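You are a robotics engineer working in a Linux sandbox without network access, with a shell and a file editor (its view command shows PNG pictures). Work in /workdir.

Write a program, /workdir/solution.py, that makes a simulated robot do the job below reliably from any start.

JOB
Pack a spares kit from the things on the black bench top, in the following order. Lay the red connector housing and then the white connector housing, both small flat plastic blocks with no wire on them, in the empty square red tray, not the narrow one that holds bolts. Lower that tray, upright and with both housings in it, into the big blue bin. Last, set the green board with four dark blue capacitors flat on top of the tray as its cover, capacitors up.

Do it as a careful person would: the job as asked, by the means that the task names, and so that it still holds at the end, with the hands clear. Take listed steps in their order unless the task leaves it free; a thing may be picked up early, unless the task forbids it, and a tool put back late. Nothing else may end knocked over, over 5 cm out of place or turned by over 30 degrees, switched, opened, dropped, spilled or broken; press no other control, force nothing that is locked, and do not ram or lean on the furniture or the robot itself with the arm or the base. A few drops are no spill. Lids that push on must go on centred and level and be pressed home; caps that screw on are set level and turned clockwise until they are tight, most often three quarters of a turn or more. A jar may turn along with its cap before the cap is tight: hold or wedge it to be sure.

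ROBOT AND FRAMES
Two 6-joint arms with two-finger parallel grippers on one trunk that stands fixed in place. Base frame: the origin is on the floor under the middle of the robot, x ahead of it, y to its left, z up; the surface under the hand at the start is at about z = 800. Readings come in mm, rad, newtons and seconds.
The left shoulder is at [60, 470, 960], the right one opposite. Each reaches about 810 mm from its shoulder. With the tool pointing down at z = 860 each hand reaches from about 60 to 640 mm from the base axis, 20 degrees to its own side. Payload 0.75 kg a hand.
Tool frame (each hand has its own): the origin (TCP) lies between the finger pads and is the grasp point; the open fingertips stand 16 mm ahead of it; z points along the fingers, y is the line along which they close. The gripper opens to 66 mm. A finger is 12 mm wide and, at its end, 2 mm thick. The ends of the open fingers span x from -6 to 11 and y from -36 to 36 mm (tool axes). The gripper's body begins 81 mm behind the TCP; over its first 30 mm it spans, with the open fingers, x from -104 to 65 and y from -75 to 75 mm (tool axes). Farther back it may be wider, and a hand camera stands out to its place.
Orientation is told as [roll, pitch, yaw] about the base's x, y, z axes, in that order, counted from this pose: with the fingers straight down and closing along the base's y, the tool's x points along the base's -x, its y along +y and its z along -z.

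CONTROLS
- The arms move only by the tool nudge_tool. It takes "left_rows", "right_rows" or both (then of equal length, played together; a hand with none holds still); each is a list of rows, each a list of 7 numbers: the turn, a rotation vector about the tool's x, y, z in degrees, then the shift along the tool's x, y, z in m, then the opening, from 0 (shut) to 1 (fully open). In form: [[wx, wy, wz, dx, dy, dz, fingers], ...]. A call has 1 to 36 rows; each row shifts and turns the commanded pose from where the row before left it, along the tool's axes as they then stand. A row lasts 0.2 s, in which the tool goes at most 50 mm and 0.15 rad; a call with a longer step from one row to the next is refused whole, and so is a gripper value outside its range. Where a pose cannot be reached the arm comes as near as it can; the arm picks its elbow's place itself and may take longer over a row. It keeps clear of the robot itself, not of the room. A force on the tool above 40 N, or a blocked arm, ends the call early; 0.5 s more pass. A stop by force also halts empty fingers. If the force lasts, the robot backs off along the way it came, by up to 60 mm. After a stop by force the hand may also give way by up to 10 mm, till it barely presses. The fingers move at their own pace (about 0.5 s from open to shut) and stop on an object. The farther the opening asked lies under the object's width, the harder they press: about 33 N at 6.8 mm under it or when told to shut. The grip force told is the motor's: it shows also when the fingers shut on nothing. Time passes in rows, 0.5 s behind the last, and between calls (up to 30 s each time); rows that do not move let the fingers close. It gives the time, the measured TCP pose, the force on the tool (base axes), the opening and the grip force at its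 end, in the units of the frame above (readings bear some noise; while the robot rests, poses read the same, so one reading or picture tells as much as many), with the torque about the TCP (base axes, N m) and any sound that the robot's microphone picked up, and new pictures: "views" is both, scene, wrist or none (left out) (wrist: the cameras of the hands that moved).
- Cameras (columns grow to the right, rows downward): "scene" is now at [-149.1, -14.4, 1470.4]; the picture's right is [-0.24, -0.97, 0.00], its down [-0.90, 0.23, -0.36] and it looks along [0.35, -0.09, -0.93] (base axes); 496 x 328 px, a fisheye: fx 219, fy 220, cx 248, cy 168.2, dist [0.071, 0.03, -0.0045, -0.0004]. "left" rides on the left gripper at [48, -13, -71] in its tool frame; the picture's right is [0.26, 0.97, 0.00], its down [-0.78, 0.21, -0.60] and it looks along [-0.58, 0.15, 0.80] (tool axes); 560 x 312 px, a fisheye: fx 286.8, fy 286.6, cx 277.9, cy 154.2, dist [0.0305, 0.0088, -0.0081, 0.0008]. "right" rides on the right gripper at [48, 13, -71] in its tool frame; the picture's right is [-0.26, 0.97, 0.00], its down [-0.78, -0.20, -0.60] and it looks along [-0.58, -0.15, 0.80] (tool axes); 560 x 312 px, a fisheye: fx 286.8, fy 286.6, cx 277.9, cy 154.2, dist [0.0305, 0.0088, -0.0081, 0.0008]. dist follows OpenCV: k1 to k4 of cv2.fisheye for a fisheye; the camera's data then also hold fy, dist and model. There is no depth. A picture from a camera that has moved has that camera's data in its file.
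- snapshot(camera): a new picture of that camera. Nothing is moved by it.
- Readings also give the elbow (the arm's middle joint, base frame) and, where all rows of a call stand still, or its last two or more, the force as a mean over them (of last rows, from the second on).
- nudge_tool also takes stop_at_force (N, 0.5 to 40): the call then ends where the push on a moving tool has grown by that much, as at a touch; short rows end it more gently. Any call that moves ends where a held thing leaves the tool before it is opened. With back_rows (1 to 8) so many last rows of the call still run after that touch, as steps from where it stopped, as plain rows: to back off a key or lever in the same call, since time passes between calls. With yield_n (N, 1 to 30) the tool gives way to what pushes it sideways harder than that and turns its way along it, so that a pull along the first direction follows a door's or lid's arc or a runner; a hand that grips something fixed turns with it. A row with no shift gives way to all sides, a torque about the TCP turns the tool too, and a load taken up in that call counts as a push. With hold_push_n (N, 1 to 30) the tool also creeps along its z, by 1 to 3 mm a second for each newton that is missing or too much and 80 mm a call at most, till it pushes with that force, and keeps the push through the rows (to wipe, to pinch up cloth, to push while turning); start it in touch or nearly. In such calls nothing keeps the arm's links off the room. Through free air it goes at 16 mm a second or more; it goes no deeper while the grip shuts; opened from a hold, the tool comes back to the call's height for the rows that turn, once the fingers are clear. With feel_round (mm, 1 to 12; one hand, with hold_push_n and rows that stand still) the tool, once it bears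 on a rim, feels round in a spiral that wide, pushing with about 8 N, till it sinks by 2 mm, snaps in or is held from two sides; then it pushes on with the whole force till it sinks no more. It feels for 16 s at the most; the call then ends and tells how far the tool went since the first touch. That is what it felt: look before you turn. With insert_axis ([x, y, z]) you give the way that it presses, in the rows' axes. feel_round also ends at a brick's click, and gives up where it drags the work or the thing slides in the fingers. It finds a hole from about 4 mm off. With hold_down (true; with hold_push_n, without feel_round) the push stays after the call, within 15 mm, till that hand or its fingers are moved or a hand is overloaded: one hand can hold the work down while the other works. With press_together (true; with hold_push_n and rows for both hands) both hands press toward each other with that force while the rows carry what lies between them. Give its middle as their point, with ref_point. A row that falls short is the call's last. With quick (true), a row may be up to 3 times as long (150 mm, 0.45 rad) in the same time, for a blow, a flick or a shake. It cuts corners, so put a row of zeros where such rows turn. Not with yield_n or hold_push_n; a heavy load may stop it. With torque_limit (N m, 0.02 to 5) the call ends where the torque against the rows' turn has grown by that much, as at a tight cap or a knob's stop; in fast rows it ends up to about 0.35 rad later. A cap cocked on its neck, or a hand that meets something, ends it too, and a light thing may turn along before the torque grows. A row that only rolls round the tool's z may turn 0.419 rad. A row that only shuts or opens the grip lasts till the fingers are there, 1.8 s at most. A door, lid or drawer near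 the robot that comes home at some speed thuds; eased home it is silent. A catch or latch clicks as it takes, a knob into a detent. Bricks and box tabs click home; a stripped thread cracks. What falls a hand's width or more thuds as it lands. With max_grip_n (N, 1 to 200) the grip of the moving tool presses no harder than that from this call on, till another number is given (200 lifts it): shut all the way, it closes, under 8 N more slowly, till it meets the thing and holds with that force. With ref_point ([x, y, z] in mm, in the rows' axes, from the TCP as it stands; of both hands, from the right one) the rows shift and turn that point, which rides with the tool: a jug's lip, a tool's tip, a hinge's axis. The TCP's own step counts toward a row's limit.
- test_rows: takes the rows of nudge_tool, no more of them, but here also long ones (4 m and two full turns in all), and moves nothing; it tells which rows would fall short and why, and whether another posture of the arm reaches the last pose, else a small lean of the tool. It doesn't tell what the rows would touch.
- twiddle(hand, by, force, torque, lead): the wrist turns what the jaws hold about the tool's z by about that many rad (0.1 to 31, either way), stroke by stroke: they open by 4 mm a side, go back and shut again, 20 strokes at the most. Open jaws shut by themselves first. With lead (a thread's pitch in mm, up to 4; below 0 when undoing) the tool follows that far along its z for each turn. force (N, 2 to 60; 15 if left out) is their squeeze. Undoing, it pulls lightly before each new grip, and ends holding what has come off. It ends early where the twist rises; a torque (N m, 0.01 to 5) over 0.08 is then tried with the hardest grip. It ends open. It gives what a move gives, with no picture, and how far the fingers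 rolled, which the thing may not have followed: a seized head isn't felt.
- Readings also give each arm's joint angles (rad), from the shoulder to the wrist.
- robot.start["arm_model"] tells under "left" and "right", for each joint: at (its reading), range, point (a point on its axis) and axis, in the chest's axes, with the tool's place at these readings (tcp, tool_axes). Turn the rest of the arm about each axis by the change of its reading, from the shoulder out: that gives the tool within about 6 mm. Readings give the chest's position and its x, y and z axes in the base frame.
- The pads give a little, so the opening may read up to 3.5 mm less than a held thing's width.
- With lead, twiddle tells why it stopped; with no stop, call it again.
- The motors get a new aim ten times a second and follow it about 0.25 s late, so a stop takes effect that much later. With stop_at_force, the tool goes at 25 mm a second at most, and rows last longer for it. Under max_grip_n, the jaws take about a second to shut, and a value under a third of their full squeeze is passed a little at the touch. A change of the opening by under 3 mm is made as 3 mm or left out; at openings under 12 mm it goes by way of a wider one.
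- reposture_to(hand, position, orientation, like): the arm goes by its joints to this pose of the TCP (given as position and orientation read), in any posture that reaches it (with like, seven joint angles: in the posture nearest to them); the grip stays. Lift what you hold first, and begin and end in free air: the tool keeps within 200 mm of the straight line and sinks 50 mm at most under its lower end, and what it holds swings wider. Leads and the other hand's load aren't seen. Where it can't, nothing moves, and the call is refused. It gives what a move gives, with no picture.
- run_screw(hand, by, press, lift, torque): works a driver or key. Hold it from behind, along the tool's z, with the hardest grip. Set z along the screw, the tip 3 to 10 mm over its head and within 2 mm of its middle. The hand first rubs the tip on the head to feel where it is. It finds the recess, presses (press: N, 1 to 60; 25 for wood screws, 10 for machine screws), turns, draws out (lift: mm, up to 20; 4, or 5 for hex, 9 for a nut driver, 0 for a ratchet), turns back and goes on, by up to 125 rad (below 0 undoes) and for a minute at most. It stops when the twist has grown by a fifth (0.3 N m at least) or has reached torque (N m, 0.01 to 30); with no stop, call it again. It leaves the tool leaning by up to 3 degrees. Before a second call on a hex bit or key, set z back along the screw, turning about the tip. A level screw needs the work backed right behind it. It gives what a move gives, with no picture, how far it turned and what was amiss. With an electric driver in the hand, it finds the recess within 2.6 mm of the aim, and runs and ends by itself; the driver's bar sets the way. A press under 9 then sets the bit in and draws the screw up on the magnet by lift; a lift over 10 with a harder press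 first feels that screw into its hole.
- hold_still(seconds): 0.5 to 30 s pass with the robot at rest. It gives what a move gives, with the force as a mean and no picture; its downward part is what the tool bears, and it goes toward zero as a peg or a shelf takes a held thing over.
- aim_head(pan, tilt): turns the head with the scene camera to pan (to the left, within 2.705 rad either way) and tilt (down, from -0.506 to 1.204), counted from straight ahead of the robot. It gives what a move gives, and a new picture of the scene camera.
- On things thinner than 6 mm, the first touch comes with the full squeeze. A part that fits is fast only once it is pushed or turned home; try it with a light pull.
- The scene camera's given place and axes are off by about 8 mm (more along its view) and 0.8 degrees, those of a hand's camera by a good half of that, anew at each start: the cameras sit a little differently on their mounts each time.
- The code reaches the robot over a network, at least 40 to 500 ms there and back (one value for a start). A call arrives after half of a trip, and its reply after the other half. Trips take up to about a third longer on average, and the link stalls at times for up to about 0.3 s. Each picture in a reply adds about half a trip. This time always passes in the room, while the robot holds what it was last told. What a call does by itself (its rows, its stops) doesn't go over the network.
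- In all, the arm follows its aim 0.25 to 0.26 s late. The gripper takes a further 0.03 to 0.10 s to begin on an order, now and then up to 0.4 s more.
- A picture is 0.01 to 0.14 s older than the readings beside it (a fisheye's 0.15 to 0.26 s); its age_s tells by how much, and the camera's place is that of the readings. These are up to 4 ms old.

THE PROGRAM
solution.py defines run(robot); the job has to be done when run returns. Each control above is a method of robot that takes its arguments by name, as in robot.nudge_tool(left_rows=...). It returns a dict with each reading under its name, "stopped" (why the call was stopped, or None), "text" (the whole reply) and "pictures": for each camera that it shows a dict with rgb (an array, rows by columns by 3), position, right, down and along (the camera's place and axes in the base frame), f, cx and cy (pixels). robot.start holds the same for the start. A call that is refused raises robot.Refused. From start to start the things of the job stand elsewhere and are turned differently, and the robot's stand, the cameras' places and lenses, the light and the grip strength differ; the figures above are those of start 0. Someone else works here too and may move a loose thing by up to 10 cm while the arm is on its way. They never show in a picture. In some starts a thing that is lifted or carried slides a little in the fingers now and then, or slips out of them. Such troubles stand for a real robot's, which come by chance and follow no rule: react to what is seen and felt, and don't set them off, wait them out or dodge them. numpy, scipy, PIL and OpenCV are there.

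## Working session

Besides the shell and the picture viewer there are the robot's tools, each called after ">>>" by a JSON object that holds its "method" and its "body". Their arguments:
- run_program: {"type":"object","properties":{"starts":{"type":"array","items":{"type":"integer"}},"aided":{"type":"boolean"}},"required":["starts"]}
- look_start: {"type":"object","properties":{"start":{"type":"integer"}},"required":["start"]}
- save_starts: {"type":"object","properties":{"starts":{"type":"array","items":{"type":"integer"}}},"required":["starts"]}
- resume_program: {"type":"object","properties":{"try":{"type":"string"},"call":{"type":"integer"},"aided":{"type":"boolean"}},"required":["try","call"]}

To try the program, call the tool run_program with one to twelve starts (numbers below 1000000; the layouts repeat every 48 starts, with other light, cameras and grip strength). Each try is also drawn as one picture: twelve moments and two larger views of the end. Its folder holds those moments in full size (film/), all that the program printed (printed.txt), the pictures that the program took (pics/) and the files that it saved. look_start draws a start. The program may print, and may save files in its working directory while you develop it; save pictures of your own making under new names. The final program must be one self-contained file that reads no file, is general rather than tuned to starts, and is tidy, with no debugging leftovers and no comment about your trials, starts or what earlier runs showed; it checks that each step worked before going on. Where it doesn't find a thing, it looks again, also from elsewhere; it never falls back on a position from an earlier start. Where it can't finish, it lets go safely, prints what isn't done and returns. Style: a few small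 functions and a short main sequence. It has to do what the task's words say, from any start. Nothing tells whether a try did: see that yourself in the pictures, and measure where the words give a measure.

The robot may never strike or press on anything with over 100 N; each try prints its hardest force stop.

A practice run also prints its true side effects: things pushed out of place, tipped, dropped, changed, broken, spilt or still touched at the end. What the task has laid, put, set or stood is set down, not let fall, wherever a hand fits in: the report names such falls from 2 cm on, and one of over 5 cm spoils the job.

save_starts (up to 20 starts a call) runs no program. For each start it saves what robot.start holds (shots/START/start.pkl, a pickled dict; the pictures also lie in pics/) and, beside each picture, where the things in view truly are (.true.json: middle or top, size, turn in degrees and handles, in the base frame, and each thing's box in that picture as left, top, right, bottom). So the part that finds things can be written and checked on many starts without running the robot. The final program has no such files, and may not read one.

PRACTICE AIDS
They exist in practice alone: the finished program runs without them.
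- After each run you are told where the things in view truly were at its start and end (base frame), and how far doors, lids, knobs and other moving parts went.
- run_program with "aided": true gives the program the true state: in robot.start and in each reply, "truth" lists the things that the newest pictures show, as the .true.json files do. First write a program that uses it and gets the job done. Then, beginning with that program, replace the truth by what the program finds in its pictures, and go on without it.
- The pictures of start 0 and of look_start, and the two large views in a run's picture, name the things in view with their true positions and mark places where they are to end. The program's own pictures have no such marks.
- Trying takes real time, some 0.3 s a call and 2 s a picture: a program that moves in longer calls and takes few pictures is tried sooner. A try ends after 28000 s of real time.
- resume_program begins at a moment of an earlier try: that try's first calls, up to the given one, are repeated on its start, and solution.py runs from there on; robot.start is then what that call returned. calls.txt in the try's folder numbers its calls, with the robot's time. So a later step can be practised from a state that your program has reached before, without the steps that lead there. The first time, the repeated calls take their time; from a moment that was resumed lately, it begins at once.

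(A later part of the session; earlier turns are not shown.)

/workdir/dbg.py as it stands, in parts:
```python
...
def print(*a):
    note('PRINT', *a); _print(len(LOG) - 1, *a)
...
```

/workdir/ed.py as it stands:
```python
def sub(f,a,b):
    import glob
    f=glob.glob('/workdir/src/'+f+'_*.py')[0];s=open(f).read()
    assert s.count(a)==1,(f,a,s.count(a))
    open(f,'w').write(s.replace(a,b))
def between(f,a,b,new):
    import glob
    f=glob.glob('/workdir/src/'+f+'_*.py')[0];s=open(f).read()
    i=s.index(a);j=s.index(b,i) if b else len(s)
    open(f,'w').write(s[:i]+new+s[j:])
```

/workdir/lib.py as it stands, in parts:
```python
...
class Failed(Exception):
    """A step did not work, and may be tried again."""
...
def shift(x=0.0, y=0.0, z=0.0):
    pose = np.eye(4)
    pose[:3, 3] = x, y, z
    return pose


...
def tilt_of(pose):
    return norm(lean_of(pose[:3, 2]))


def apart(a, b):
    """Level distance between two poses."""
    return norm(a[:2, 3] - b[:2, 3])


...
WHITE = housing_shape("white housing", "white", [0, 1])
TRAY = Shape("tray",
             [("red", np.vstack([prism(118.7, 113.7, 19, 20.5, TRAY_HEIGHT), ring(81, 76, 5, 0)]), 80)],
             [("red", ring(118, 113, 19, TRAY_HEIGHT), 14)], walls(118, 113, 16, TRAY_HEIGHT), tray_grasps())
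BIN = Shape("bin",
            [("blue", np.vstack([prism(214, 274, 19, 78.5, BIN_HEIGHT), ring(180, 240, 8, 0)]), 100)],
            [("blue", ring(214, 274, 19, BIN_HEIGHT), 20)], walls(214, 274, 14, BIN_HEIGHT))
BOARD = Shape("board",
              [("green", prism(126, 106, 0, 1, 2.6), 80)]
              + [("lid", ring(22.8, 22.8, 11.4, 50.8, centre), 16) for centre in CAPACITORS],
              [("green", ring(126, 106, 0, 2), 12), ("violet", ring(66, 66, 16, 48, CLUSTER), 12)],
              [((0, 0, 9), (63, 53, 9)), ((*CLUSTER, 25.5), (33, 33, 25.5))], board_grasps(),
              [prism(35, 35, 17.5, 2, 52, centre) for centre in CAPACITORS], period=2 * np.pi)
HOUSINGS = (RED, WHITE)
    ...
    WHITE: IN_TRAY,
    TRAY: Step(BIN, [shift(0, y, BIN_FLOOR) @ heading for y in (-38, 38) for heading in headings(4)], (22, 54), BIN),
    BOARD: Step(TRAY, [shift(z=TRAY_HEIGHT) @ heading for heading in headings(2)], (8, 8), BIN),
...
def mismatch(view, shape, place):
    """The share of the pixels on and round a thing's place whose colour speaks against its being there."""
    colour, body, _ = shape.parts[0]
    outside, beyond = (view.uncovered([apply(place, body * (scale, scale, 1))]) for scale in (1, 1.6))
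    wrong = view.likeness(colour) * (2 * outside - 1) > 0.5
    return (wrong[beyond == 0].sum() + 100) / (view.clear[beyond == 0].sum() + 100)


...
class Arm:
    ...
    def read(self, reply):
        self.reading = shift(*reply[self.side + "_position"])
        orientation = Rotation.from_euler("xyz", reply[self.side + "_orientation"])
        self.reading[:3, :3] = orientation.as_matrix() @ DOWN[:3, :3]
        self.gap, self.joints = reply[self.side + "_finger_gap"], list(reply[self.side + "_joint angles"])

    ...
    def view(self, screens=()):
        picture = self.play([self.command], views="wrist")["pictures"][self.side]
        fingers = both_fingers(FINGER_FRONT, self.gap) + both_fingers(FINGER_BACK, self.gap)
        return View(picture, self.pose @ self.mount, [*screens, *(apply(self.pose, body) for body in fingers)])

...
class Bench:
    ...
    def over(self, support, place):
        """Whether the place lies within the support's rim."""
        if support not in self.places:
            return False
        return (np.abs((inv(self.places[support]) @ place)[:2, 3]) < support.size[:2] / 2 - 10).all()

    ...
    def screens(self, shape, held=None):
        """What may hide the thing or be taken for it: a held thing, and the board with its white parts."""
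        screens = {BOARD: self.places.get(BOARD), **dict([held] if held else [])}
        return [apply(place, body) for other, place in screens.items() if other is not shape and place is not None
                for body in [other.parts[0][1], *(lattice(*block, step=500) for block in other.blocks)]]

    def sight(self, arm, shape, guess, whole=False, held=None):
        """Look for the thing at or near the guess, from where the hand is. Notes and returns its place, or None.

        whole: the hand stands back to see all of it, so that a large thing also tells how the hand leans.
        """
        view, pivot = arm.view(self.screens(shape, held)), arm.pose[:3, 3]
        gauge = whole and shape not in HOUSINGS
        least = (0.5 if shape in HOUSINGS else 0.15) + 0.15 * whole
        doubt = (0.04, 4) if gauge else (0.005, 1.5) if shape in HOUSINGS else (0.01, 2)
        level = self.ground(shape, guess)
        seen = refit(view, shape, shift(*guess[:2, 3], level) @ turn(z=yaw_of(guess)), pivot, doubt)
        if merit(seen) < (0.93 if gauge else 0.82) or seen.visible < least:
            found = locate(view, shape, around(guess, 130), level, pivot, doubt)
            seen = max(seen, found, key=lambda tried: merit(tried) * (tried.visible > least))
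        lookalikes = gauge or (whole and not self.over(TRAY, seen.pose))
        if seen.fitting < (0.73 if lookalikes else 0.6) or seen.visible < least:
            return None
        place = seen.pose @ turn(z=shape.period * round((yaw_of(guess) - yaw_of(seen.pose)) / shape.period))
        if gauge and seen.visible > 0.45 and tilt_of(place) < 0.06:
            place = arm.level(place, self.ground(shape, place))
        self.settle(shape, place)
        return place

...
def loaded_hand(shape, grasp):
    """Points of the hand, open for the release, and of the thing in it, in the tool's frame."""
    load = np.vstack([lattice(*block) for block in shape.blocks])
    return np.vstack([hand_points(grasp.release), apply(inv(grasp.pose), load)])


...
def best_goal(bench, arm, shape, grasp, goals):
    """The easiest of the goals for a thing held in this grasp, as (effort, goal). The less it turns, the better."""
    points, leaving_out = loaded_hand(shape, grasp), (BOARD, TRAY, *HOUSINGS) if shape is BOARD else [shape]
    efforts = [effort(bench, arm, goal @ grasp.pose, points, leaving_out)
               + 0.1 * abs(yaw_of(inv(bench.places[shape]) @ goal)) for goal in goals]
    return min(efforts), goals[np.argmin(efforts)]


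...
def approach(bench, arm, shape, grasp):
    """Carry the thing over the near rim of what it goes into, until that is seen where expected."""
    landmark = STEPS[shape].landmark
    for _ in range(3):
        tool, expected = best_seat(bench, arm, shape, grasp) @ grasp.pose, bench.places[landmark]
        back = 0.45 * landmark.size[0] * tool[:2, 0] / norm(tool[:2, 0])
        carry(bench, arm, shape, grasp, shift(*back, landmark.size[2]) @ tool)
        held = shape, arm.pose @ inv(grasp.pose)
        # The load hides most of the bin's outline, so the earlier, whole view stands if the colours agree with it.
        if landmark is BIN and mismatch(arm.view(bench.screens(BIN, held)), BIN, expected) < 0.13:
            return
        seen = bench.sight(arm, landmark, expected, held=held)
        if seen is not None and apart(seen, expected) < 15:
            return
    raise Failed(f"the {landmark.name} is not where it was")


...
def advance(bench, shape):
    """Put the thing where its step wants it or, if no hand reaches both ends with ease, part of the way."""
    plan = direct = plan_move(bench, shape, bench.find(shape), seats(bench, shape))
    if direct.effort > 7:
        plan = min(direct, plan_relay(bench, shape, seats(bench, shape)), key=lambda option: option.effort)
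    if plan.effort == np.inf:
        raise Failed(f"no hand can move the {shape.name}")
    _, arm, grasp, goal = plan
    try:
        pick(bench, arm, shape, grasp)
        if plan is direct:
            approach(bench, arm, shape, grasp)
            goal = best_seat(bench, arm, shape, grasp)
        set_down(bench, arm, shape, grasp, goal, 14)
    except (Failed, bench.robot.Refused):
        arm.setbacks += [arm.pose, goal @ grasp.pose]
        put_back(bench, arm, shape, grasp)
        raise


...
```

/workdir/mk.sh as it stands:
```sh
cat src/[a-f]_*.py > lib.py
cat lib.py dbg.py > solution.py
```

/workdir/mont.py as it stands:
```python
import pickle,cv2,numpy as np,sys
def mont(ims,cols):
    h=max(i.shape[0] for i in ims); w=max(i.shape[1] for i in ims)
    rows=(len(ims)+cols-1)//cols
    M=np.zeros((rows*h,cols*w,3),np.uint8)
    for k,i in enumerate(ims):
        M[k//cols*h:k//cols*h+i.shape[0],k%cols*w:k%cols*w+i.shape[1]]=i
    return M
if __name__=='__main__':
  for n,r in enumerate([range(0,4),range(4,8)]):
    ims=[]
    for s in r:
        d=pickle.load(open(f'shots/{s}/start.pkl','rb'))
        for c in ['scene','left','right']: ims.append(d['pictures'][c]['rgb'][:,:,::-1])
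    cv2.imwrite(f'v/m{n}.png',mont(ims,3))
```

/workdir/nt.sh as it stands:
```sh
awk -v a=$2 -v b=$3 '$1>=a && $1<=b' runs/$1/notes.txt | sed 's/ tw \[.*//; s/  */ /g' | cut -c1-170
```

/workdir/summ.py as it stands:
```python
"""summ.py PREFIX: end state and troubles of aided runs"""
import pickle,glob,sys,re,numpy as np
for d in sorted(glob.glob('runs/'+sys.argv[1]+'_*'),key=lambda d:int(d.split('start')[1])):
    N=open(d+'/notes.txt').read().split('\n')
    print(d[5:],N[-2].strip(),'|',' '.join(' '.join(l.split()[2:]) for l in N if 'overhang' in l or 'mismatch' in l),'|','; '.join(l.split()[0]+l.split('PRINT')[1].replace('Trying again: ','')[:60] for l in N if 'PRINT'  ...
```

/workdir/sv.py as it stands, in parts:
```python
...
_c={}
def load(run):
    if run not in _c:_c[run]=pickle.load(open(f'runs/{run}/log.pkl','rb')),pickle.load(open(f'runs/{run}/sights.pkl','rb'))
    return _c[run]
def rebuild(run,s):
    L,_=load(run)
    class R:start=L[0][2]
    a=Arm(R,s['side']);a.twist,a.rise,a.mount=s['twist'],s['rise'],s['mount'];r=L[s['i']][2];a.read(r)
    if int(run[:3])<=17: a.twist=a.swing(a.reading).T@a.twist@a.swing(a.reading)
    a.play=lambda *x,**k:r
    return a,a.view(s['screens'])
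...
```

>>> {"method": "run_program", "body": {"starts": [27,28,29,22,59,65,74,78], "aided": true}}

```text
start 27: the program ran to its end; ended at 367 s after 187 calls; force stops 0; side effects: none; picture: runs/022_start27/film.png
truly, at the start (base frame, mm): connector housing middle [461.0, 137.0, 804.0], turned 151.0 degrees; red connector tray top [514.0, 7.0, 803.0], turned -180.0 degrees; connector housing middle [318.0, -115.0, 804.0], turned 146.0 degrees; red connector tray middle [514.0, 7.0, 811.0], turned -180.0 degrees; blue rework bin middle [520.0, -350.0, 840.0], turned 103.0 degrees; capacitor board middle [302.0, 200.0, 825.0], turned -176.0 degrees; brass nut middle [590.0, 230.0, 807.0], turned -80.0 degrees
truly, at the end (base frame, mm): red connector tray middle [566.0, -358.0, 815.0], turned -171.0 degrees; blue rework bin middle [520.0, -350.0, 840.0], turned 103.0 degrees; capacitor board middle [565.0, -357.0, 851.0], turned 9.0 degrees; first spare panel lamp twisted wires middle [307.0, -722.0, 1002.0]; first spare panel arc force twisted wires middle [315.0, -749.0, 1018.0]; first spare panel current twisted wires middle [281.0, -766.0, 1015.0]; front panel middle [280.0, -762.0, 905.0], turned -90.0 degrees; first spare panel current wire connector middle [277.0, -802.0, 1022.0], turned -109.0 degrees; first spare panel meter twisted wires middle [340.0, -810.0, 1044.0]; bare chassis fan rotor middle [484.0, -726.0, 923.0], turned to -0.0 degrees (shut 0.0, open 360.0); hand brush middle [310.0, 820.0, 839.0], turned -86.0 degrees; bare chassis breaker toggle middle [485.0, -701.0, 838.0], turned to -25.0 degrees (shut -25.0, open 25.0); brass nut middle [590.0, 230.0, 807.0], turned -80.0 degrees; hex bolt middle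 [595.0, 245.0, 808.0], turned -109.0 degrees
truly, parts that move: bare chassis fan rotor turns from 0 (shut) to 360 (open) degrees: -0 at the start, -0 to -0 on the way, -0 at the end; bare chassis breaker toggle turns from -25 (shut) to 25 (open) degrees: -25 at the start, -25 to -25 on the way, -25 at the end; left pallet stop turns from 0 (shut) to 175 (open) degrees: -0 at the start, -0 to -0 on the way, -0 at the end; fan rotor turns from 0 (shut) to 360 (open) degrees: -0 at the start, -0 to -0 on the way, -0 at the end; driver bit slides from 0 (shut) to 3 (open) mm: 0 at the start, 0 to 0 on the way, 0 at the end; right pallet stop turns from 0 (shut) to 175 (open) degrees: -0 at the start, -0 to -0 on the way, -0 at the end; current knob turns from -135 (shut) to 135 (open) degrees: 0 at the start, 0 to 0 on the way, 0 at the end; driver direction switch turns from 0 (shut) to 90 (open) degrees: 0 at the start, 0 to 0 on the way, 0 at the end

start 28: the program ran to its end; ended at 321 s after 206 calls; force stops 0; side effects: none; picture: runs/022_start28/film.png
truly, at the start (base frame, mm): connector housing middle [261.0, -42.0, 804.0], turned -172.0 degrees; red connector tray top [355.0, -78.0, 803.0], turned 79.0 degrees; connector housing middle [211.0, -110.0, 804.0], turned 118.0 degrees; red connector tray middle [355.0, -78.0, 811.0], turned 79.0 degrees; blue rework bin middle [353.0, -375.0, 840.0], turned -117.0 degrees; capacitor board middle [436.0, 83.0, 825.0], turned 59.0 degrees; first spare panel lamp wire connector middle [260.0, -688.0, 1009.0], turned -117.0 degrees; spare black air screwdriver middle [634.0, 376.0, 821.0], turned 0.0 degrees; first spare panel lamp twisted wires middle [257.0, -722.0, 1002.0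]; hex bolt middle [545.0, 245.0, 808.0], turned -109.0 degrees; brass nut middle [569.0, 253.0, 807.0], turned 172.0 degrees; brass nut middle [540.0, 230.0, 807.0], turned -80.0 degrees; pliers middle [538.0, 730.0, 808.0], turned 82.0 degrees; red bolt tray middle [569.0, 238.0, 811.0], turned -91.0 degrees; hex bolt middle [580.0, 246.0, 808.0], turned 155.0 degrees; first spare panel arc force twisted wires middle [265.0, -749.0, 1018.0]
truly, at the end (base frame, mm): connector housing middle [376.0, -395.0, 812.0], turned -113.0 degrees; red connector tray middle [385.0, -382.0, 815.0], turned 65.0 degrees; blue rework bin middle [353.0, -375.0, 840.0], turned -117.0 degrees; capacitor board middle [385.0, -378.0, 851.0], turned 66.0 degrees; first spare panel lamp wire connector middle [260.0, -688.0, 1009.0], turned -117.0 degrees; first spare panel lamp twisted wires middle [257.0, -722.0, 1002.0]; first spare panel arc force twisted wires middle [265.0, -749.0, 1018.0]; first spare panel current twisted wires middle [231.0, -766.0, 1015.0]; bare chassis fan rotor middle [434.0, -726.0, 923.0], turned to -0.0 degrees (shut 0.0, open 360.0); front panel middle [230.0, -762.0, 905.0], turned -90.0 degrees; bare chassis breaker toggle middle [435.0, -701.0, 838.0], turned to -25.0 degrees (shut -25.0, open 25.0); hex bolt middle [545.0, 245.0, 808.0], turned -109.0 degrees; brass nut middle [540.0, 230.0, 807.0], turned -80.0 degrees; first spare panel meter twisted wires middle [290.0, -810.0, 1044.0]; brass nut middle [569.0, 253.0, 807.0], turned 172.0 degrees; hex bolt middle [560.0, 225.0, 808.0], turned -74.0 degrees
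truly, parts that move: bare chassis fan rotor turns from 0 (shut) to 360 (open) degrees: -0 at the start, -0 to -0 on the way, -0 at the end; bare chassis breaker toggle turns from -25 (shut) to 25 (open) degrees: -25 at the start, -25 to -25 on the way, -25 at the end; driver bit slides from 0 (shut) to 3 (open) mm: 0 at the start, 0 to 0 on the way, 0 at the end; right pallet stop turns from 0 (shut) to 175 (open) degrees: -0 at the start, -0 to -0 on the way, -0 at the end; driver direction switch turns from 0 (shut) to 90 (open) degrees: 0 at the start, 0 to 0 on the way, 0 at the end; left pallet stop turns from 0 (shut) to 175 (open) degrees: -0 at the start, -0 to -0 on the way, -0 at the end
84 Trying again: the tray is not where it was.

start 29: the program ran to its end; ended at 309 s after 197 calls; force stops 0; side effects: none; picture: runs/022_start29/film.png
truly, at the start (base frame, mm): connector housing middle [376.0, 68.0, 804.0], turned 73.0 degrees; red connector tray top [420.0, -116.0, 803.0], turned 7.0 degrees; connector housing middle [312.0, -48.0, 804.0], turned -134.0 degrees; red connector tray middle [420.0, -116.0, 811.0], turned 7.0 degrees; blue rework bin middle [420.0, -396.0, 840.0], turned -12.0 degrees; capacitor board middle [256.0, 148.0, 825.0], turned 178.0 degrees; brass nut middle [540.0, 230.0, 807.0], turned -80.0 degrees; hex bolt middle [560.0, 225.0, 808.0], turned -74.0 degrees; hex bolt middle [545.0, 245.0, 808.0], turned -109.0 degrees; spade terminal middle [608.0, 162.0, 803.0], turned 134.0 degrees; red bolt tray middle [569.0, 238.0, 811.0], turned -91.0 degrees
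truly, at the end (base frame, mm): connector housing middle [422.0, -442.0, 812.0], turned -29.0 degrees; red connector tray top [411.0, -432.0, 807.0], turned -102.0 degrees; connector housing middle [415.0, -414.0, 812.0], turned 169.0 degrees; red connector tray middle [411.0, -432.0, 815.0], turned -102.0 degrees; blue rework bin middle [420.0, -396.0, 840.0], turned -12.0 degrees; capacitor board middle [409.0, -431.0, 851.0], turned 79.0 degrees; first spare panel lamp wire connector middle [260.0, -688.0, 1009.0], turned -117.0 degrees; first spare panel lamp twisted wires middle [257.0, -722.0, 1002.0]; first spare panel arc force wire connector middle [278.0, -735.0, 1054.0], turned -136.0 degrees; first spare panel arc force twisted wires middle [265.0, -749.0, 1018.0]; first spare panel current twisted wires middle [231.0, -766.0, 1015.0]; bare chassis fan rotor middle [434.0, -726.0, 923.0], turned to -0.0 degrees (shut 0.0, open 360.0); front panel middle [230.0, -762.0, 905.0], turned -90.0 degrees; bare chassis breaker toggle middle [435.0, -701.0, 838.0], turned to -25.0 degrees (shut -25.0, open 25.0); hex bolt middle [545.0, 245.0, 808.0], turned -109.0 degrees; brass nut middle [540.0, 230.0, 807.0], turned -80.0 degrees
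truly, parts that move: bare chassis fan rotor turns from 0 (shut) to 360 (open) degrees: -0 at the start, -0 to -0 on the way, -0 at the end; bare chassis breaker toggle turns from -25 (shut) to 25 (open) degrees: -25 at the start, -25 to -25 on the way, -25 at the end; driver bit slides from 0 (shut) to 3 (open) mm: 0 at the start, 0 to 0 on the way, 0 at the end; current knob turns from -135 (shut) to 135 (open) degrees: 0 at the start, 0 to 0 on the way, 0 at the end; right pallet stop turns from 0 (shut) to 175 (open) degrees: -0 at the start, -0 to -0 on the way, -0 at the end; driver direction switch turns from 0 (shut) to 90 (open) degrees: 0 at the start, 0 to 0 on the way, 0 at the end; coupler sleeve slides from 0 (shut) to 4 (open) mm: -0 at the start, -0 to -0 on the way, -0 at the end
155 Trying again: the board is not where it was.

start 22: the program ran to its end; ended at 357 s after 222 calls; force stops 0; side effects: none; picture: runs/022_start22/film.png
truly, at the start (base frame, mm): connector housing middle [333.0, 128.0, 804.0], turned 142.0 degrees; red connector tray top [429.0, 86.0, 803.0], turned -92.0 degrees; connector housing middle [332.0, -2.0, 804.0], turned 134.0 degrees; red connector tray middle [429.0, 86.0, 811.0], turned -92.0 degrees; blue rework bin middle [347.0, -348.0, 840.0], turned 135.0 degrees; capacitor board middle [394.0, 282.0, 825.0], turned -164.0 degrees; brass nut middle [540.0, 280.0, 807.0], turned -80.0 degrees; hex bolt middle [545.0, 295.0, 808.0], turned -109.0 degrees; hex bolt middle [560.0, 275.0, 808.0], turned -74.0 degrees; red bolt tray middle [569.0, 288.0, 811.0], turned -91.0 degrees; brass nut middle [569.0, 303.0, 807.0], turned 172.0 degrees; hex bolt middle [580.0, 296.0, 808.0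], turned 155.0 degrees; hex bolt middle [595.0, 285.0, 808.0], turned 149.0 degrees; driver bit middle [694.0, -114.0, 818.0], slid to 0.0 (shut 0.0, open 3.0)
truly, at the end (base frame, mm): connector housing middle [371.0, -343.0, 812.0], turned -171.0 degrees; red connector tray top [398.0, -341.0, 807.0], turned 41.0 degrees; connector housing middle [423.0, -334.0, 812.0], turned -114.0 degrees; red connector tray middle [398.0, -341.0, 815.0], turned 41.0 degrees; blue rework bin middle [347.0, -348.0, 840.0], turned 135.0 degrees; capacitor board middle [394.0, 282.0, 825.0], turned -164.0 degrees; first spare panel lamp wire connector middle [260.0, -638.0, 1009.0], turned -117.0 degrees; first spare panel lamp twisted wires middle [257.0, -672.0, 1002.0]; first spare panel arc force wire connector middle [277.0, -685.0, 1054.0], turned -136.0 degrees; first spare panel arc force twisted wires middle [265.0, -700.0, 1018.0]; first spare panel current twisted wires middle [231.0, -716.0, 1015.0]; bare chassis fan rotor middle [434.0, -676.0, 923.0], turned to -0.0 degrees (shut 0.0, open 360.0); front panel middle [230.0, -712.0, 905.0], turned -90.0 degrees; first spare panel meter twisted wires middle [290.0, -760.0, 1044.0]; brass nut middle [540.0, 280.0, 807.0], turned -80.0 degrees; hex bolt middle [545.0, 295.0, 808.0], turned -109.0 degrees
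truly, parts that move: driver bit slides from 0 (shut) to 3 (open) mm: 0 at the start, 0 to 0 on the way, 0 at the end; bare chassis fan rotor turns from 0 (shut) to 360 (open) degrees: -0 at the start, -0 to -0 on the way, -0 at the end; bare chassis breaker toggle turns from -25 (shut) to 25 (open) degrees: -25 at the start, -25 to -25 on the way, -25 at the end; right pallet stop turns from 0 (shut) to 175 (open) degrees: -0 at the start, -0 to -0 on the way, -0 at the end; driver direction switch turns from 0 (shut) to 90 (open) degrees: 0 at the start, 0 to 0 on the way, 0 at the end; coupler sleeve slides from 0 (shut) to 4 (open) mm: -0 at the start, -0 to -0 on the way, -0 at the end
95 Trying again: the right arm stopped short: stopped in row 23 (right hand): the held thing left the tool; the commanded pose is now the measured one.
109 Trying again: no hand can move the tray.
117 Trying again: no hand can move the tray.
125 Trying again: no hand can move the tray.
133 Trying again: no hand can move the tray.
141 Trying again: no hand can move the tray.
149 Trying again: no hand can move the tray.
157 Trying again: no hand can move the tray.
165 Trying again: no hand can move the tray.
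173 Trying again: no hand can move the tray.
181 Trying again: no hand can move the tray.
189 Trying again: no hand can move the tray.
197 Trying again: no hand can move the tray.
205 Trying again: no hand can move the tray.
213 Trying again: no hand can move the tray.
221 Trying again: no hand can move the tray.
222 Not done: the tray is not in its place.
222 Not done: the board is not in its place.

start 59: the program ran to its end; ended at 387 s after 220 calls; force stops 0; side effects: none; picture: runs/022_start59/film.png
truly, at the start (base frame, mm): connector housing middle [277.0, 137.0, 804.0], turned 0.0 degrees; red connector tray top [466.0, 97.0, 803.0], turned 115.0 degrees; connector housing middle [248.0, 102.0, 804.0], turned -114.0 degrees; red connector tray middle [466.0, 97.0, 811.0], turned 115.0 degrees; blue rework bin middle [419.0, -182.0, 840.0], turned 82.0 degrees; capacitor board middle [340.0, 279.0, 825.0], turned 53.0 degrees; brass nut middle [540.0, 280.0, 807.0], turned -80.0 degrees; hex bolt middle [545.0, 295.0, 808.0], turned -109.0 degrees; hex bolt middle [560.0, 275.0, 808.0], turned -74.0 degrees; red bolt tray middle [569.0, 288.0, 811.0], turned -91.0 degrees; brass nut middle [569.0, 303.0, 807.0], turned 172.0 degrees; hex bolt middle [580.0, 296.0, 808.0], turned 155.0 degrees; hex bolt middle [595.0, 285.0, 808.0], turned 149.0 degrees; sleeved lead connector middle [612.0, 139.0, 803.0], turned 162.0 degrees
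truly, at the end (base frame, mm): connector housing middle [462.0, -182.0, 812.0], turned 9.0 degrees; red connector tray top [450.0, -178.0, 807.0], turned -6.0 degrees; connector housing middle [434.0, -179.0, 812.0], turned 83.0 degrees; red connector tray middle [450.0, -178.0, 815.0], turned -6.0 degrees; blue rework bin middle [419.0, -182.0, 840.0], turned 82.0 degrees; capacitor board middle [450.0, -176.0, 851.0], turned -4.0 degrees; first spare panel lamp wire connector middle [260.0, -638.0, 1009.0], turned -117.0 degrees; first spare panel lamp twisted wires middle [257.0, -672.0, 1002.0]; first spare panel arc force wire connector middle [277.0, -685.0, 1054.0], turned -136.0 degrees; first spare panel arc force twisted wires middle [265.0, -700.0, 1018.0]; first spare panel current twisted wires middle [231.0, -716.0, 1015.0]; bare chassis fan rotor middle [434.0, -676.0, 923.0], turned to -0.0 degrees (shut 0.0, open 360.0); front panel middle [230.0, -712.0, 905.0], turned -90.0 degrees; first spare panel meter twisted wires middle [290.0, -760.0, 1044.0]; bare chassis breaker toggle middle [435.0, -651.0, 838.0], turned to -25.0 degrees (shut -25.0, open 25.0); brass nut middle [540.0, 280.0, 807.0], turned -80.0 degrees
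truly, parts that move: driver bit slides from 0 (shut) to 3 (open) mm: 0 at the start, 0 to 0 on the way, 0 at the end; right pallet stop turns from 0 (shut) to 175 (open) degrees: -0 at the start, -0 to -0 on the way, -0 at the end; current knob turns from -135 (shut) to 135 (open) degrees: 0 at the start, 0 to 0 on the way, 0 at the end; bare chassis fan rotor turns from 0 (shut) to 360 (open) degrees: -0 at the start, -0 to -0 on the way, -0 at the end; bare chassis breaker toggle turns from -25 (shut) to 25 (open) degrees: -25 at the start, -25 to -25 on the way, -25 at the end; left pallet stop turns from 0 (shut) to 175 (open) degrees: -0 at the start, -0 to -0 on the way, -0 at the end; driver direction switch turns from 0 (shut) to 90 (open) degrees: 0 at the start, 0 to 0 on the way, 0 at the end; coupler sleeve slides from 0 (shut) to 4 (open) mm: -0 at the start, -0 to -0 on the way, -0 at the end

start 65: the program ran to its end; ended at 271 s after 151 calls; force stops 0; side effects: none; picture: runs/022_start65/film.png
truly, at the start (base frame, mm): connector housing middle [348.0, 100.0, 804.0], turned 119.0 degrees; red connector tray top [511.0, 39.0, 803.0], turned -83.0 degrees; connector housing middle [413.0, 19.0, 804.0], turned 143.0 degrees; red connector tray middle [511.0, 39.0, 811.0], turned -83.0 degrees; blue rework bin middle [433.0, -371.0, 840.0], turned -93.0 degrees; capacitor board middle [391.0, 245.0, 825.0], turned -74.0 degrees; hex bolt middle [595.0, 245.0, 808.0], turned -109.0 degrees; hex bolt middle [610.0, 225.0, 808.0], turned -74.0 degrees
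truly, at the end (base frame, mm): connector housing middle [641.0, -26.0, 804.0], turned 35.0 degrees; red connector tray top [493.0, 26.0, 803.0], turned -81.0 degrees; connector housing middle [723.0, 6.0, 804.0], turned -138.0 degrees; red connector tray middle [493.0, 26.0, 811.0], turned -81.0 degrees; blue rework bin middle [433.0, -371.0, 840.0], turned -93.0 degrees; capacitor board middle [391.0, 245.0, 825.0], turned -74.0 degrees; first spare panel lamp twisted wires middle [307.0, -722.0, 1002.0]; first spare panel arc force wire connector middle [327.0, -735.0, 1054.0], turned -136.0 degrees; first spare panel arc force twisted wires middle [315.0, -750.0, 1018.0]; first spare panel current twisted wires middle [281.0, -766.0, 1015.0]; front panel middle [280.0, -762.0, 905.0], turned -90.0 degrees; first spare panel meter twisted wires middle [340.0, -810.0, 1044.0]; bare chassis fan rotor middle [484.0, -726.0, 923.0], turned to -0.0 degrees (shut 0.0, open 360.0); hand brush middle [310.0, 820.0, 839.0], turned -86.0 degrees; bare chassis breaker toggle middle [485.0, -701.0, 838.0], turned to -25.0 degrees (shut -25.0, open 25.0)
truly, parts that move: bare chassis fan rotor turns from 0 (shut) to 360 (open) degrees: -0 at the start, -0 to -0 on the way, -0 at the end; bare chassis breaker toggle turns from -25 (shut) to 25 (open) degrees: -25 at the start, -25 to -25 on the way, -25 at the end; driver bit slides from 0 (shut) to 3 (open) mm: 0 at the start, 0 to 0 on the way, 0 at the end; left pallet stop turns from 0 (shut) to 175 (open) degrees: -0 at the start, -0 to -0 on the way, -0 at the end; driver direction switch turns from 0 (shut) to 90 (open) degrees: 0 at the start, 0 to 0 on the way, 0 at the end; coupler sleeve slides from 0 (shut) to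 4 (open) mm: -0 at the start, -0 to -0 on the way, -0 at the end; current knob turns from -135 (shut) to 135 (open) degrees: 0 at the start, 0 to 0 on the way, 0 at the end; right pallet stop turns from 0 (shut) to 175 (open) degrees: -0 at the start, -0 to -0 on the way, -0 at the end
98 Trying again: the right arm stopped short: stopped in row 7 (right hand): the held thing left the tool; the commanded pose is now the measured one.
150 Giving up: the red housing is not to be found.
151 Not done: the red housing is not in its place.
151 Not done: the tray is not in its place.
151 Not done: the board is not in its place.

start 74: the program ran to its end; ended at 350 s after 182 calls; force stops 0; side effects: none; picture: runs/022_start74/film.png
truly, at the start (base frame, mm): connector housing middle [240.0, 64.0, 804.0], turned -127.0 degrees; red connector tray top [444.0, 94.0, 803.0], turned 162.0 degrees; connector housing middle [345.0, 14.0, 804.0], turned -116.0 degrees; red connector tray middle [444.0, 94.0, 811.0], turned 162.0 degrees; blue rework bin middle [446.0, -231.0, 840.0], turned -35.0 degrees; capacitor board middle [350.0, 264.0, 825.0], turned 91.0 degrees; brass nut middle [540.0, 280.0, 807.0], turned -80.0 degrees; driver bit middle [694.0, -114.0, 818.0], slid to 0.0 (shut 0.0, open 3.0)
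truly, at the end (base frame, mm): connector housing middle [443.0, -272.0, 812.0], turned -36.0 degrees; red connector tray top [430.0, -261.0, 807.0], turned -36.0 degrees; red connector tray middle [430.0, -261.0, 815.0], turned -36.0 degrees; blue rework bin middle [446.0, -231.0, 840.0], turned -35.0 degrees; capacitor board middle [435.0, -260.0, 851.0], turned 145.0 degrees; first spare panel lamp wire connector middle [260.0, -638.0, 1009.0], turned -117.0 degrees; first spare panel lamp twisted wires middle [257.0, -672.0, 1002.0]; first spare panel arc force wire connector middle [277.0, -685.0, 1054.0], turned -136.0 degrees; first spare panel arc force twisted wires middle [265.0, -700.0, 1018.0]; first spare panel current twisted wires middle [231.0, -716.0, 1015.0]; bare chassis fan rotor middle [434.0, -676.0, 923.0], turned to -0.0 degrees (shut 0.0, open 360.0); front panel middle [230.0, -712.0, 905.0], turned -90.0 degrees; first spare panel meter twisted wires middle [290.0, -760.0, 1044.0]; bare chassis breaker toggle middle [435.0, -651.0, 838.0], turned to -25.0 degrees (shut -25.0, open 25.0); brass nut middle [540.0, 280.0, 807.0], turned -80.0 degrees; hex bolt middle [545.0, 295.0, 808.0], turned -109.0 degrees
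truly, parts that move: driver bit slides from 0 (shut) to 3 (open) mm: 0 at the start, 0 to 0 on the way, 0 at the end; bare chassis fan rotor turns from 0 (shut) to 360 (open) degrees: -0 at the start, -0 to -0 on the way, -0 at the end; right pallet stop turns from 0 (shut) to 175 (open) degrees: -0 at the start, -0 to -0 on the way, -0 at the end; current knob turns from -135 (shut) to 135 (open) degrees: 0 at the start, 0 to 0 on the way, 0 at the end; bare chassis breaker toggle turns from -25 (shut) to 25 (open) degrees: -25 at the start, -25 to -25 on the way, -25 at the end; left pallet stop turns from 0 (shut) to 175 (open) degrees: -0 at the start, -0 to -0 on the way, -0 at the end; fan rotor turns from 0 (shut) to 360 (open) degrees: -0 at the start, -0 to -0 on the way, -0 at the end; driver direction switch turns from 0 (shut) to 90 (open) degrees: 0 at the start, 0 to 0 on the way, 0 at the end

start 78: the program ran to its end; ended at 409 s after 210 calls; force stops 0; side effects: none; picture: runs/022_start78/film.png
truly, at the start (base frame, mm): connector housing middle [332.0, -57.0, 804.0], turned -76.0 degrees; red connector tray top [513.0, -8.0, 803.0], turned -148.0 degrees; connector housing middle [265.0, 8.0, 804.0], turned -131.0 degrees; red connector tray middle [513.0, -8.0, 811.0], turned -148.0 degrees; blue rework bin middle [482.0, -244.0, 840.0], turned -93.0 degrees; capacitor board middle [441.0, 268.0, 825.0], turned 114.0 degrees
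truly, at the end (base frame, mm): connector housing middle [553.0, -241.0, 815.0], turned -97.0 degrees; red connector tray top [522.0, -244.0, 807.0], turned 177.0 degrees; connector housing middle [527.0, -242.0, 812.0], turned 173.0 degrees; red connector tray middle [522.0, -244.0, 815.0], turned 177.0 degrees; blue rework bin middle [482.0, -244.0, 840.0], turned -93.0 degrees; capacitor board middle [521.0, -243.0, 851.0], turned -1.0 degrees; first spare panel lamp twisted wires middle [307.0, -672.0, 1002.0]; first spare panel arc force wire connector middle [327.0, -685.0, 1054.0], turned -136.0 degrees; first spare panel arc force twisted wires middle [315.0, -700.0, 1018.0]; first spare panel current twisted wires middle [281.0, -716.0, 1015.0]; first spare panel current wire connector middle [277.0, -753.0, 1022.0], turned -109.0 degrees; front panel middle [280.0, -712.0, 905.0], turned -90.0 degrees; first spare panel meter twisted wires middle [340.0, -760.0, 1044.0]; bare chassis fan rotor middle [484.0, -676.0, 923.0], turned to -0.0 degrees (shut 0.0, open 360.0); bare chassis breaker toggle middle [485.0, -651.0, 838.0], turned to -25.0 degrees (shut -25.0, open 25.0); brass nut middle [590.0, 280.0, 807.0], turned -80.0 degrees
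truly, parts that move: bare chassis fan rotor turns from 0 (shut) to 360 (open) degrees: -0 at the start, -0 to -0 on the way, -0 at the end; bare chassis breaker toggle turns from -25 (shut) to 25 (open) degrees: -25 at the start, -25 to -25 on the way, -25 at the end; right pallet stop turns from 0 (shut) to 175 (open) degrees: -0 at the start, -0 to -0 on the way, -0 at the end; driver bit slides from 0 (shut) to 3 (open) mm: 0 at the start, 0 to 0 on the way, 0 at the end; current knob turns from -135 (shut) to 135 (open) degrees: 0 at the start, 0 to 0 on the way, 0 at the end; driver direction switch turns from 0 (shut) to 90 (open) degrees: 0 at the start, 0 to 0 on the way, 0 at the end; coupler sleeve slides from 0 (shut) to 4 (open) mm: -0 at the start, -0 to -0 on the way, -0 at the end
101 Trying again: the right arm stopped short: stopped in row 7 (right hand): the held thing left the tool; the commanded pose is now the measured one.
```

```bash
cd /workdir; python3 summ.py 022 | cut -c1-230; cat > an15.py <<'E'
import glob,pickle,numpy as np
from scipy.spatial.transform import Rotation as Ro
np.set_printoptions(suppress=True,precision=0)
tot=0
for d in sorted(glob.glob('runs/01[0467]_*')+glob.glob('runs/02[2-9]_*')+glob.glob('runs/0[3-9]?_*')):
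    try: N=open(d+'/notes.txt').read().split('\n')
    except OSError: continue
    cur=None;L=None
    for l in N:
        if 'PICK' in l: cur=l; tot+='tray' in l
        if 'PRINT' in l and ('left the tool' in l or 'slipped' in l) and 'tray' in cur:
            L=L or pickle.load(open(d+'/log.pkl','rb')); i=int(l.split()[0])-1; s=cur.split()[2]; r=L[i][2]
            def T(r,n): return [t for t in r.get('truth',[]) if t['name']==n and 'centre' in t]
            def nxt(n,c): return next((T(x[2],n) for x in L[i+1:] if len(T(x[2],n))>=c),[])
            M=Ro.from_euler('xyz',r[s+'_orientation']).as_matrix(); p=np.array(r[s+'_position'])
            print(d[5:],i,l.split('stopped in')[-1][:8],'of',len(L[i][1].get(s+'_rows',[])),'tcp',p,'out',-M[:2,2]/np.hypot(*M[:2,2])*10,'force',L[i-1][2][s+'_gripper_force'],
              'tray',[(np.array(t['centre'][:2])-p[:2],t['tilt']) for t in nxt('red connector tray',1)],'h',[np.array(t['centre'][:2])-p[:2] for t in nxt('connector housing',2)])
print(tot)
E
python3 an15.py | sed 's/array//g; s/  */ /g'
```

```text
022_start22 222 END t 357.2 cpu 53 |  | 95 the right arm stopped short: stopped in row 23 (right hand); 109 no hand can move the tray.; 117 no hand can move the tray.; 125 no hand can move the tray.; 133 no hand can move the tray.
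022_start27 187 END t 367.3 cpu 41 | 0.06 0.05 [ 0. -0.1] |  | NONE [29, 33, 35, 37] 
022_start28 206 END t 320.6 cpu 21 | 0.02 0.02 [ 0. -1.1] | 84 the tray is not where it was. | NONE [70, 72, 74, 88] 
022_start29 197 END t 309.0 cpu 26 | 0.05 0.04 [ 0. -2.1] | 155 the board is not where it was. | NONE [] 
022_start59 220 END t 386.5 cpu 24 | 0.03 0.04 [ 0. -1.1] |  | NONE [] 
022_start65 151 END t 271.1 cpu 15 |  | 98 the right arm stopped short: stopped in row 7 (right hand):; 150 Giving up: the red housing is not to be found.; 151 Not done: the red housing is not in its place.; 151 Not done: the tray
022_start74 182 END t 349.3 cpu 20 | 0.06 0.04 [0. 3.1] |  | NONE [43, 45] 
022_start78 210 END t 409.3 cpu 29 | 0.07 0.09 [ 0. -1.1] | 101 the right arm stopped short: stopped in row 7 (right hand): | NONE [165, 177] 
010_start10 99 row 7 ( of 7 tcp [415. -9. 918.] out [ 3. 10.] force 33.1 tray [(([ 5., 19.]), 0)] h [([-26., 17.]), ([ 1., -6.])]
010_start9 97 row 7 ( of 7 tcp [436. -24. 913.] out [10. 1.] force 24.8 tray [(([38., 6.]), 0)] h [([63., -4.]), ([32., 2.])]
016_start11 134 row 1 ( of 12 tcp [282. 30. 921.] out [9. 4.] force 0.1 tray [(([152., -28.]), 0)] h [([47., 76.]), ([ 7., 165.])]
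017_start29 98 row 10 of 21 tcp [ 375. -236. 936.] out [ 7. -7.] force 13.8 tray [(([106., 58.]), 180)] h [([108., 21.]), ([105., 96.])]
022_start22 94 row 23 of 27 tcp [ 407. -364. 936.] out [-10. 2.] force 11.5 tray [(([-9., 23.]), 0)] h [([-36., 21.]), ([16., 30.])]
022_start65 97 row 7 ( of 7 tcp [449. 26. 912.] out [9. 5.] force 9.7 tray [(([44., 0.]), 0)] h [([192., -52.]), ([274., -20.])]
022_start78 100 row 7 ( of 7 tcp [469. -28. 911.] out [9. 5.] force 13.6 tray [(([15., 3.]), 0)] h [([40., 21.]), ([19., 8.])]
56
```

```bash
cd /workdir && sh nt.sh 022_start28 60 92 | cut -c1-135; sh nt.sh 022_start74 41 48 | cut -c1-135;  sh nt.sh 022_start78 163 180 | grep sight | cut -c1-135; python3 sv.py 022_start27:29,33 022_start74:43 022_start78:165 z=5 crop=300 c=4; cp v/a.png v/b.png;  python3 sv.py 022_start28:70,74,88 022_start78:177 c=2; python3 -c "
import cv2,numpy as np
a,b=cv2.imread('v/a.png'),cv2.imread('v/b.png'); b=cv2.resize(b,(a.shape[1],int(b.shape[0]*a.shape[1]/b.shape[1]))); cv2.imwrite('v/a.png',np.vstack([b,a]))"
```

```text
 61 sight r white r0 first 1.00/1.00 best 1.00/1.00 at [ 215. -116.5 799.1] yaw 117.5 tilt 0.0 moved 2.3 err [ 4. -6.5] -0.5
 66 lower r from [-1.1 -1.1 29.1] to [0.1 0.2 2.6] lead [ 0.2 -0.9 4. ] calls 5 stretch 467
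 67 grip 0 gap 26.8 force 32.7
 69 carry underside [47, 59] lead [3.9 3.3 7.1] gap 26.8
 70 sight r tray r0 first 0.00/0.00 best 0.14/0.36 NONE
 71 carry underside [59] lead [2.6 3.1 6.6] gap 26.8
 72 sight r tray r0 first 0.00/0.00 best 0.13/0.29 NONE
 73 carry underside [59] lead [2.3 2.9 6.8] gap 26.8
 74 sight r tray r0 first 0.00/0.00 best 0.12/0.33 NONE
 75 carry underside [50] lead [ 0.2 1.6 16.4] gap 26.8
 81 lower r from [ 0.9 0.1 28.3] to [0.1 0.4 3.5] lead [-1.1 0.6 4. ] calls 5 stretch 467
 82 grip 36 gap 35.9 force 0.0
 84 grip 36 gap 35.9 force 0.0
 84 PRINT Trying again: the tray is not where it was.
 86 sight r tray r130 first 1.00/0.96 best 1.00/0.96 at [356.5 -82.4 800. ] yaw 79.5 tilt 0.0 moved 0.5 err [ 1.5 -4.4] 0.5
 87 sight r red h r130 first 1.00/1.00 best 1.00/1.00 at [353.6 -97. 802.3] yaw 80.0 tilt 0.0 moved 0.1 err [ 2.6 -4. ] -0.0
 88 sight r white r130 first 0.00/0.00 best 0.00/0.00 NONE
 90 sight r white r130 first 1.00/1.00 best 1.00/1.00 at [ 213.5 -116.8 800.7] yaw 117.8 tilt 0.0 moved 1.6 err [ 2.5 -7.8] -0.2
 92 sight r white r130 first 1.00/1.00 best 1.00/1.00 at [ 213.3 -117.1 800.4] yaw 118.1 tilt 0.0 moved 0.4 err [ 2.3 -8.1] 0.1
 92 PICK right white housing grasp [10] lean 24 open 48 t 141.4
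 42 carry underside [43, 61] lead [ 4.1 -2.2 4.8] gap 12.9
 43 sight l tray r0 first 1.00/0.10 best 0.38/0.20 NONE
 44 carry underside [61] lead [ 3.7 -1.7 4.6] gap 12.9
 45 sight l tray r0 first 1.00/0.11 best 0.44/0.20 NONE
 46 carry underside [62] lead [ 3.2 -1.5 4.4] gap 12.9
 47 sight l tray r0 first 1.00/0.15 best 1.00/0.15 at [445.3 101.2 800.3] yaw 164.6 tilt 0.1 moved 5.8 err [1.3 7.2] 2.6
 48 carry underside [61] lead [ 4.3 -3.6 5.5] gap 12.9
165 sight l board r130 first 0.69/0.85 best 0.69/0.85 NONE
169 sight l board r130 first 0.77/0.89 best 0.78/0.90 at [325.2 22.2 800. ] yaw 91.2 tilt 0.0 moved 18.9 err [7.2 6.2] 1.2
172 sight r tray r130 first 1.00/0.96 best 1.00/0.96 at [ 523.6 -242.7 804. ] yaw -3.1 tilt 0.0 moved 1.0 err [1.6 1.3] -0.1
173 sight r red h r130 first 0.85/1.00 best 0.85/1.00 at [ 555.8 -239.2 807.2] yaw 86.6 tilt 0.0 moved 0.7 err [2.8 2.8] 1.6
174 sight r white r130 first 0.97/1.00 best 0.97/1.00 at [ 529. -240.1 809. ] yaw -7.3 tilt 0.1 moved 1.0 err [1. 1.9] -0.3
177 sight l board r130 first 0.72/0.86 best 0.73/0.86 NONE
```

View /workdir/v/a.png

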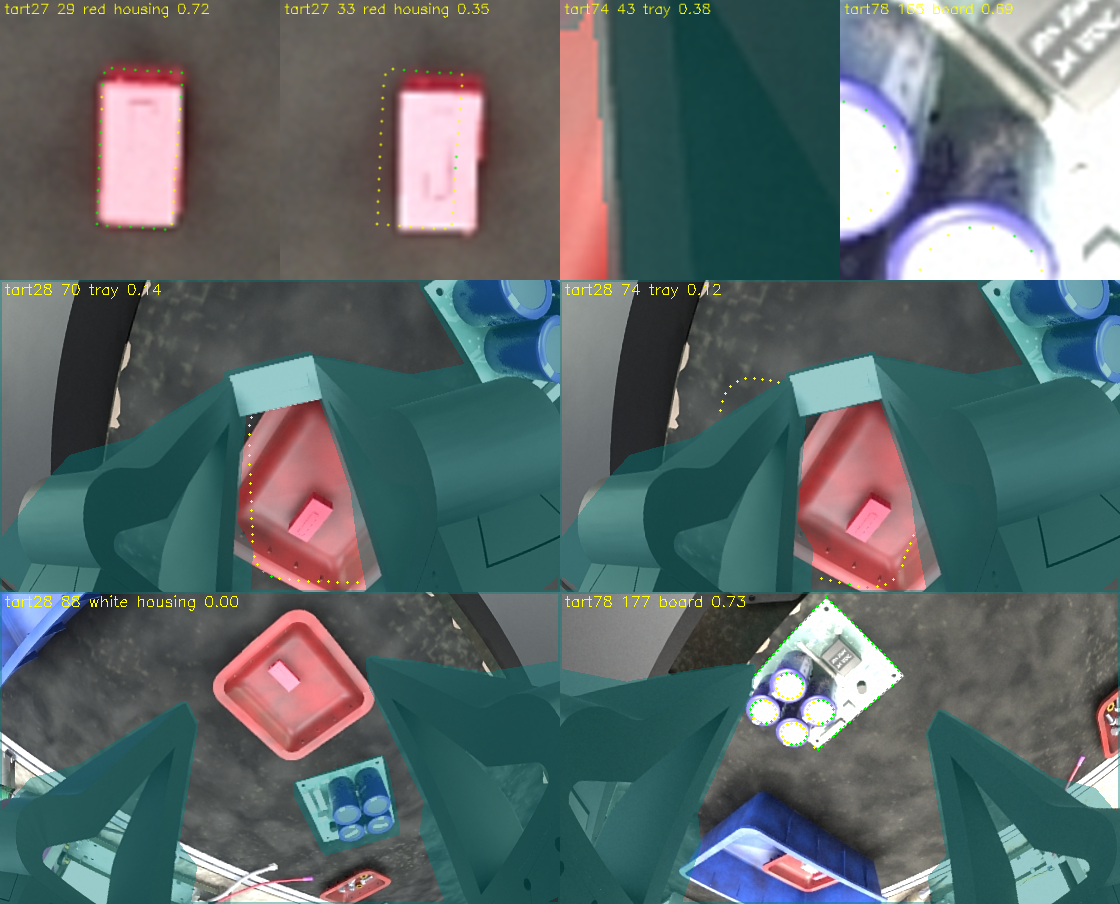

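```bash
cd /workdir && cat > e1.py <<'E'
from ed import *
sub('e','''        lookalikes = gauge or (whole and not self.over(TRAY, seen.pose))
''','''        lookalikes = whole and (shape is TRAY or shape is WHITE and not self.over(TRAY, seen.pose))
''')
sub('e','if gauge and seen.visible > 0.45 and tilt_of(place) < 0.06:','if gauge and seen.fitting > 0.73 and seen.visible > 0.45 and tilt_of(place) < 0.06:')
between('f','        held = shape, arm.pose @ inv(grasp.pose)','    raise Failed(f"the {landmark.name} is not','''        held = shape, arm.pose @ inv(grasp.pose)
        # Where hand and load hide the outline, the earlier, whole view stands if the colours agree with it.
        agreed = mismatch(arm.view(bench.screens(landmark, held)), landmark, expected) < 0.13
        seen = None if agreed and landmark is BIN else bench.sight(arm, landmark, expected, held=held)
        if agreed if seen is None else apart(seen, expected) < 15:
            return
''')
sub('f','''    points, leaving_out = loaded_hand(shape, grasp), (BOARD, TRAY, *HOUSINGS) if shape is BOARD else [shape]
''','''    points, leaving_out = loaded_hand(shape, grasp), [shape] if shape in HOUSINGS else [shape, TRAY, *HOUSINGS]
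''')
sub('f','''    if plan.effort == np.inf:
        raise Failed(f"no hand can move the {shape.name}")
''','''    if plan.effort == np.inf and shape is BOARD:
        return advance(bench, TRAY)  # it stands too near the bin's wall to be covered
    if plan.effort == np.inf:
        raise Failed(f"no hand can move the {shape.name}")
''')
sub('b','(22, 54), BIN)','(40, 70), BIN)')
E
PYTHONPATH=. python3 e1.py && sh mk.sh && python3 - <<'E'
from sv import *
import glob,sv
np.set_printoptions(suppress=True,precision=2)
A=[]
for d in sorted(glob.glob('runs/022_*')+glob.glob('runs/017_start2[4-8]')):
    run=d[5:]; sv._c.clear(); L,S=load(run)
    for s in S:
        if s['shape']=='tray' and s['held'] and s['i']<130:
            a,v=rebuild(run,s); p=s['guess']
            o=[mismatch(v,TRAY,shift(r*np.cos(t),r*np.sin(t))@p) for r in(20,40) for t in np.arange(8)*np.pi/4]
            print(run,s['i'],s['place'] is None,'%.2f'%mismatch(v,TRAY,p),'20mm min %.2f'%min(o[:8]),'40mm min %.2f'%min(o[8:]))
E
```

```text
017_start24 49 False 0.05 20mm min 0.17 40mm min 0.29
017_start24 73 False 0.02 20mm min 0.11 40mm min 0.20
017_start25 48 False 0.04 20mm min 0.07 40mm min 0.15
017_start25 77 False 0.04 20mm min 0.17 40mm min 0.25
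017_start26 79 False 0.04 20mm min 0.20 40mm min 0.30
017_start26 104 False 0.03 20mm min 0.14 40mm min 0.27
017_start27 56 False 0.09 20mm min 0.08 40mm min 0.15
017_start27 82 False 0.13 20mm min 0.08 40mm min 0.27
017_start27 112 False 0.14 20mm min 0.08 40mm min 0.27
017_start28 42 False 0.01 20mm min 0.03 40mm min 0.04
017_start28 89 False 0.05 20mm min 0.18 40mm min 0.22
022_start22 43 False 0.01 20mm min 0.09 40mm min 0.17
022_start22 67 False 0.04 20mm min 0.14 40mm min 0.25
022_start27 57 False 0.05 20mm min 0.16 40mm min 0.27
022_start27 80 False 0.10 20mm min 0.10 40mm min 0.27
022_start28 46 False 0.01 20mm min 0.03 40mm min 0.04
022_start28 70 True 0.01 20mm min 0.03 40mm min 0.11
022_start28 72 True 0.01 20mm min 0.03 40mm min 0.11
022_start28 74 True 0.01 20mm min 0.03 40mm min 0.11
022_start28 102 False 0.03 20mm min 0.14 40mm min 0.23
022_start29 46 False 0.02 20mm min 0.12 40mm min 0.22
022_start29 73 False 0.02 20mm min 0.03 40mm min 0.07
022_start59 47 False 0.03 20mm min 0.12 40mm min 0.21
022_start59 76 False 0.03 20mm min 0.16 40mm min 0.25
022_start65 42 False 0.03 20mm min 0.16 40mm min 0.27
022_start65 66 False 0.03 20mm min 0.11 40mm min 0.25
022_start74 43 True 0.03 20mm min 0.02 40mm min 0.05
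022_start74 45 True 0.03 20mm min 0.02 40mm min 0.05
022_start74 47 False 0.04 20mm min 0.02 40mm min 0.05
022_start74 73 False 0.05 20mm min 0.15 40mm min 0.24
022_start78 44 False 0.04 20mm min 0.12 40mm min 0.21
022_start78 73 False 0.02 20mm min 0.14 40mm min 0.27
```

```bash
cd /workdir && python3 - <<'E'
import glob,pickle
for d in sorted(glob.glob('runs/016_*')+glob.glob('runs/017_*')+glob.glob('runs/022_*')):
    L=pickle.load(open(d+'/log.pkl','rb'))
    for i,(n,k,r) in enumerate(L):
        s=[l for l in r.get('text','').split('\n') if 'thud' in l or 'sound' in l or 'heard' in l]
        if s: print(d[5:],i,s,[x for x in r if 'sound' in x or 'hear' in x],bool(r['stopped']))
E
```

```text
016_start11 134 ['heard: thud'] ['heard'] True
017_start29 98 ['heard: thud, thud'] ['heard'] True
022_start65 97 ['heard: thud, thud'] ['heard'] True
```

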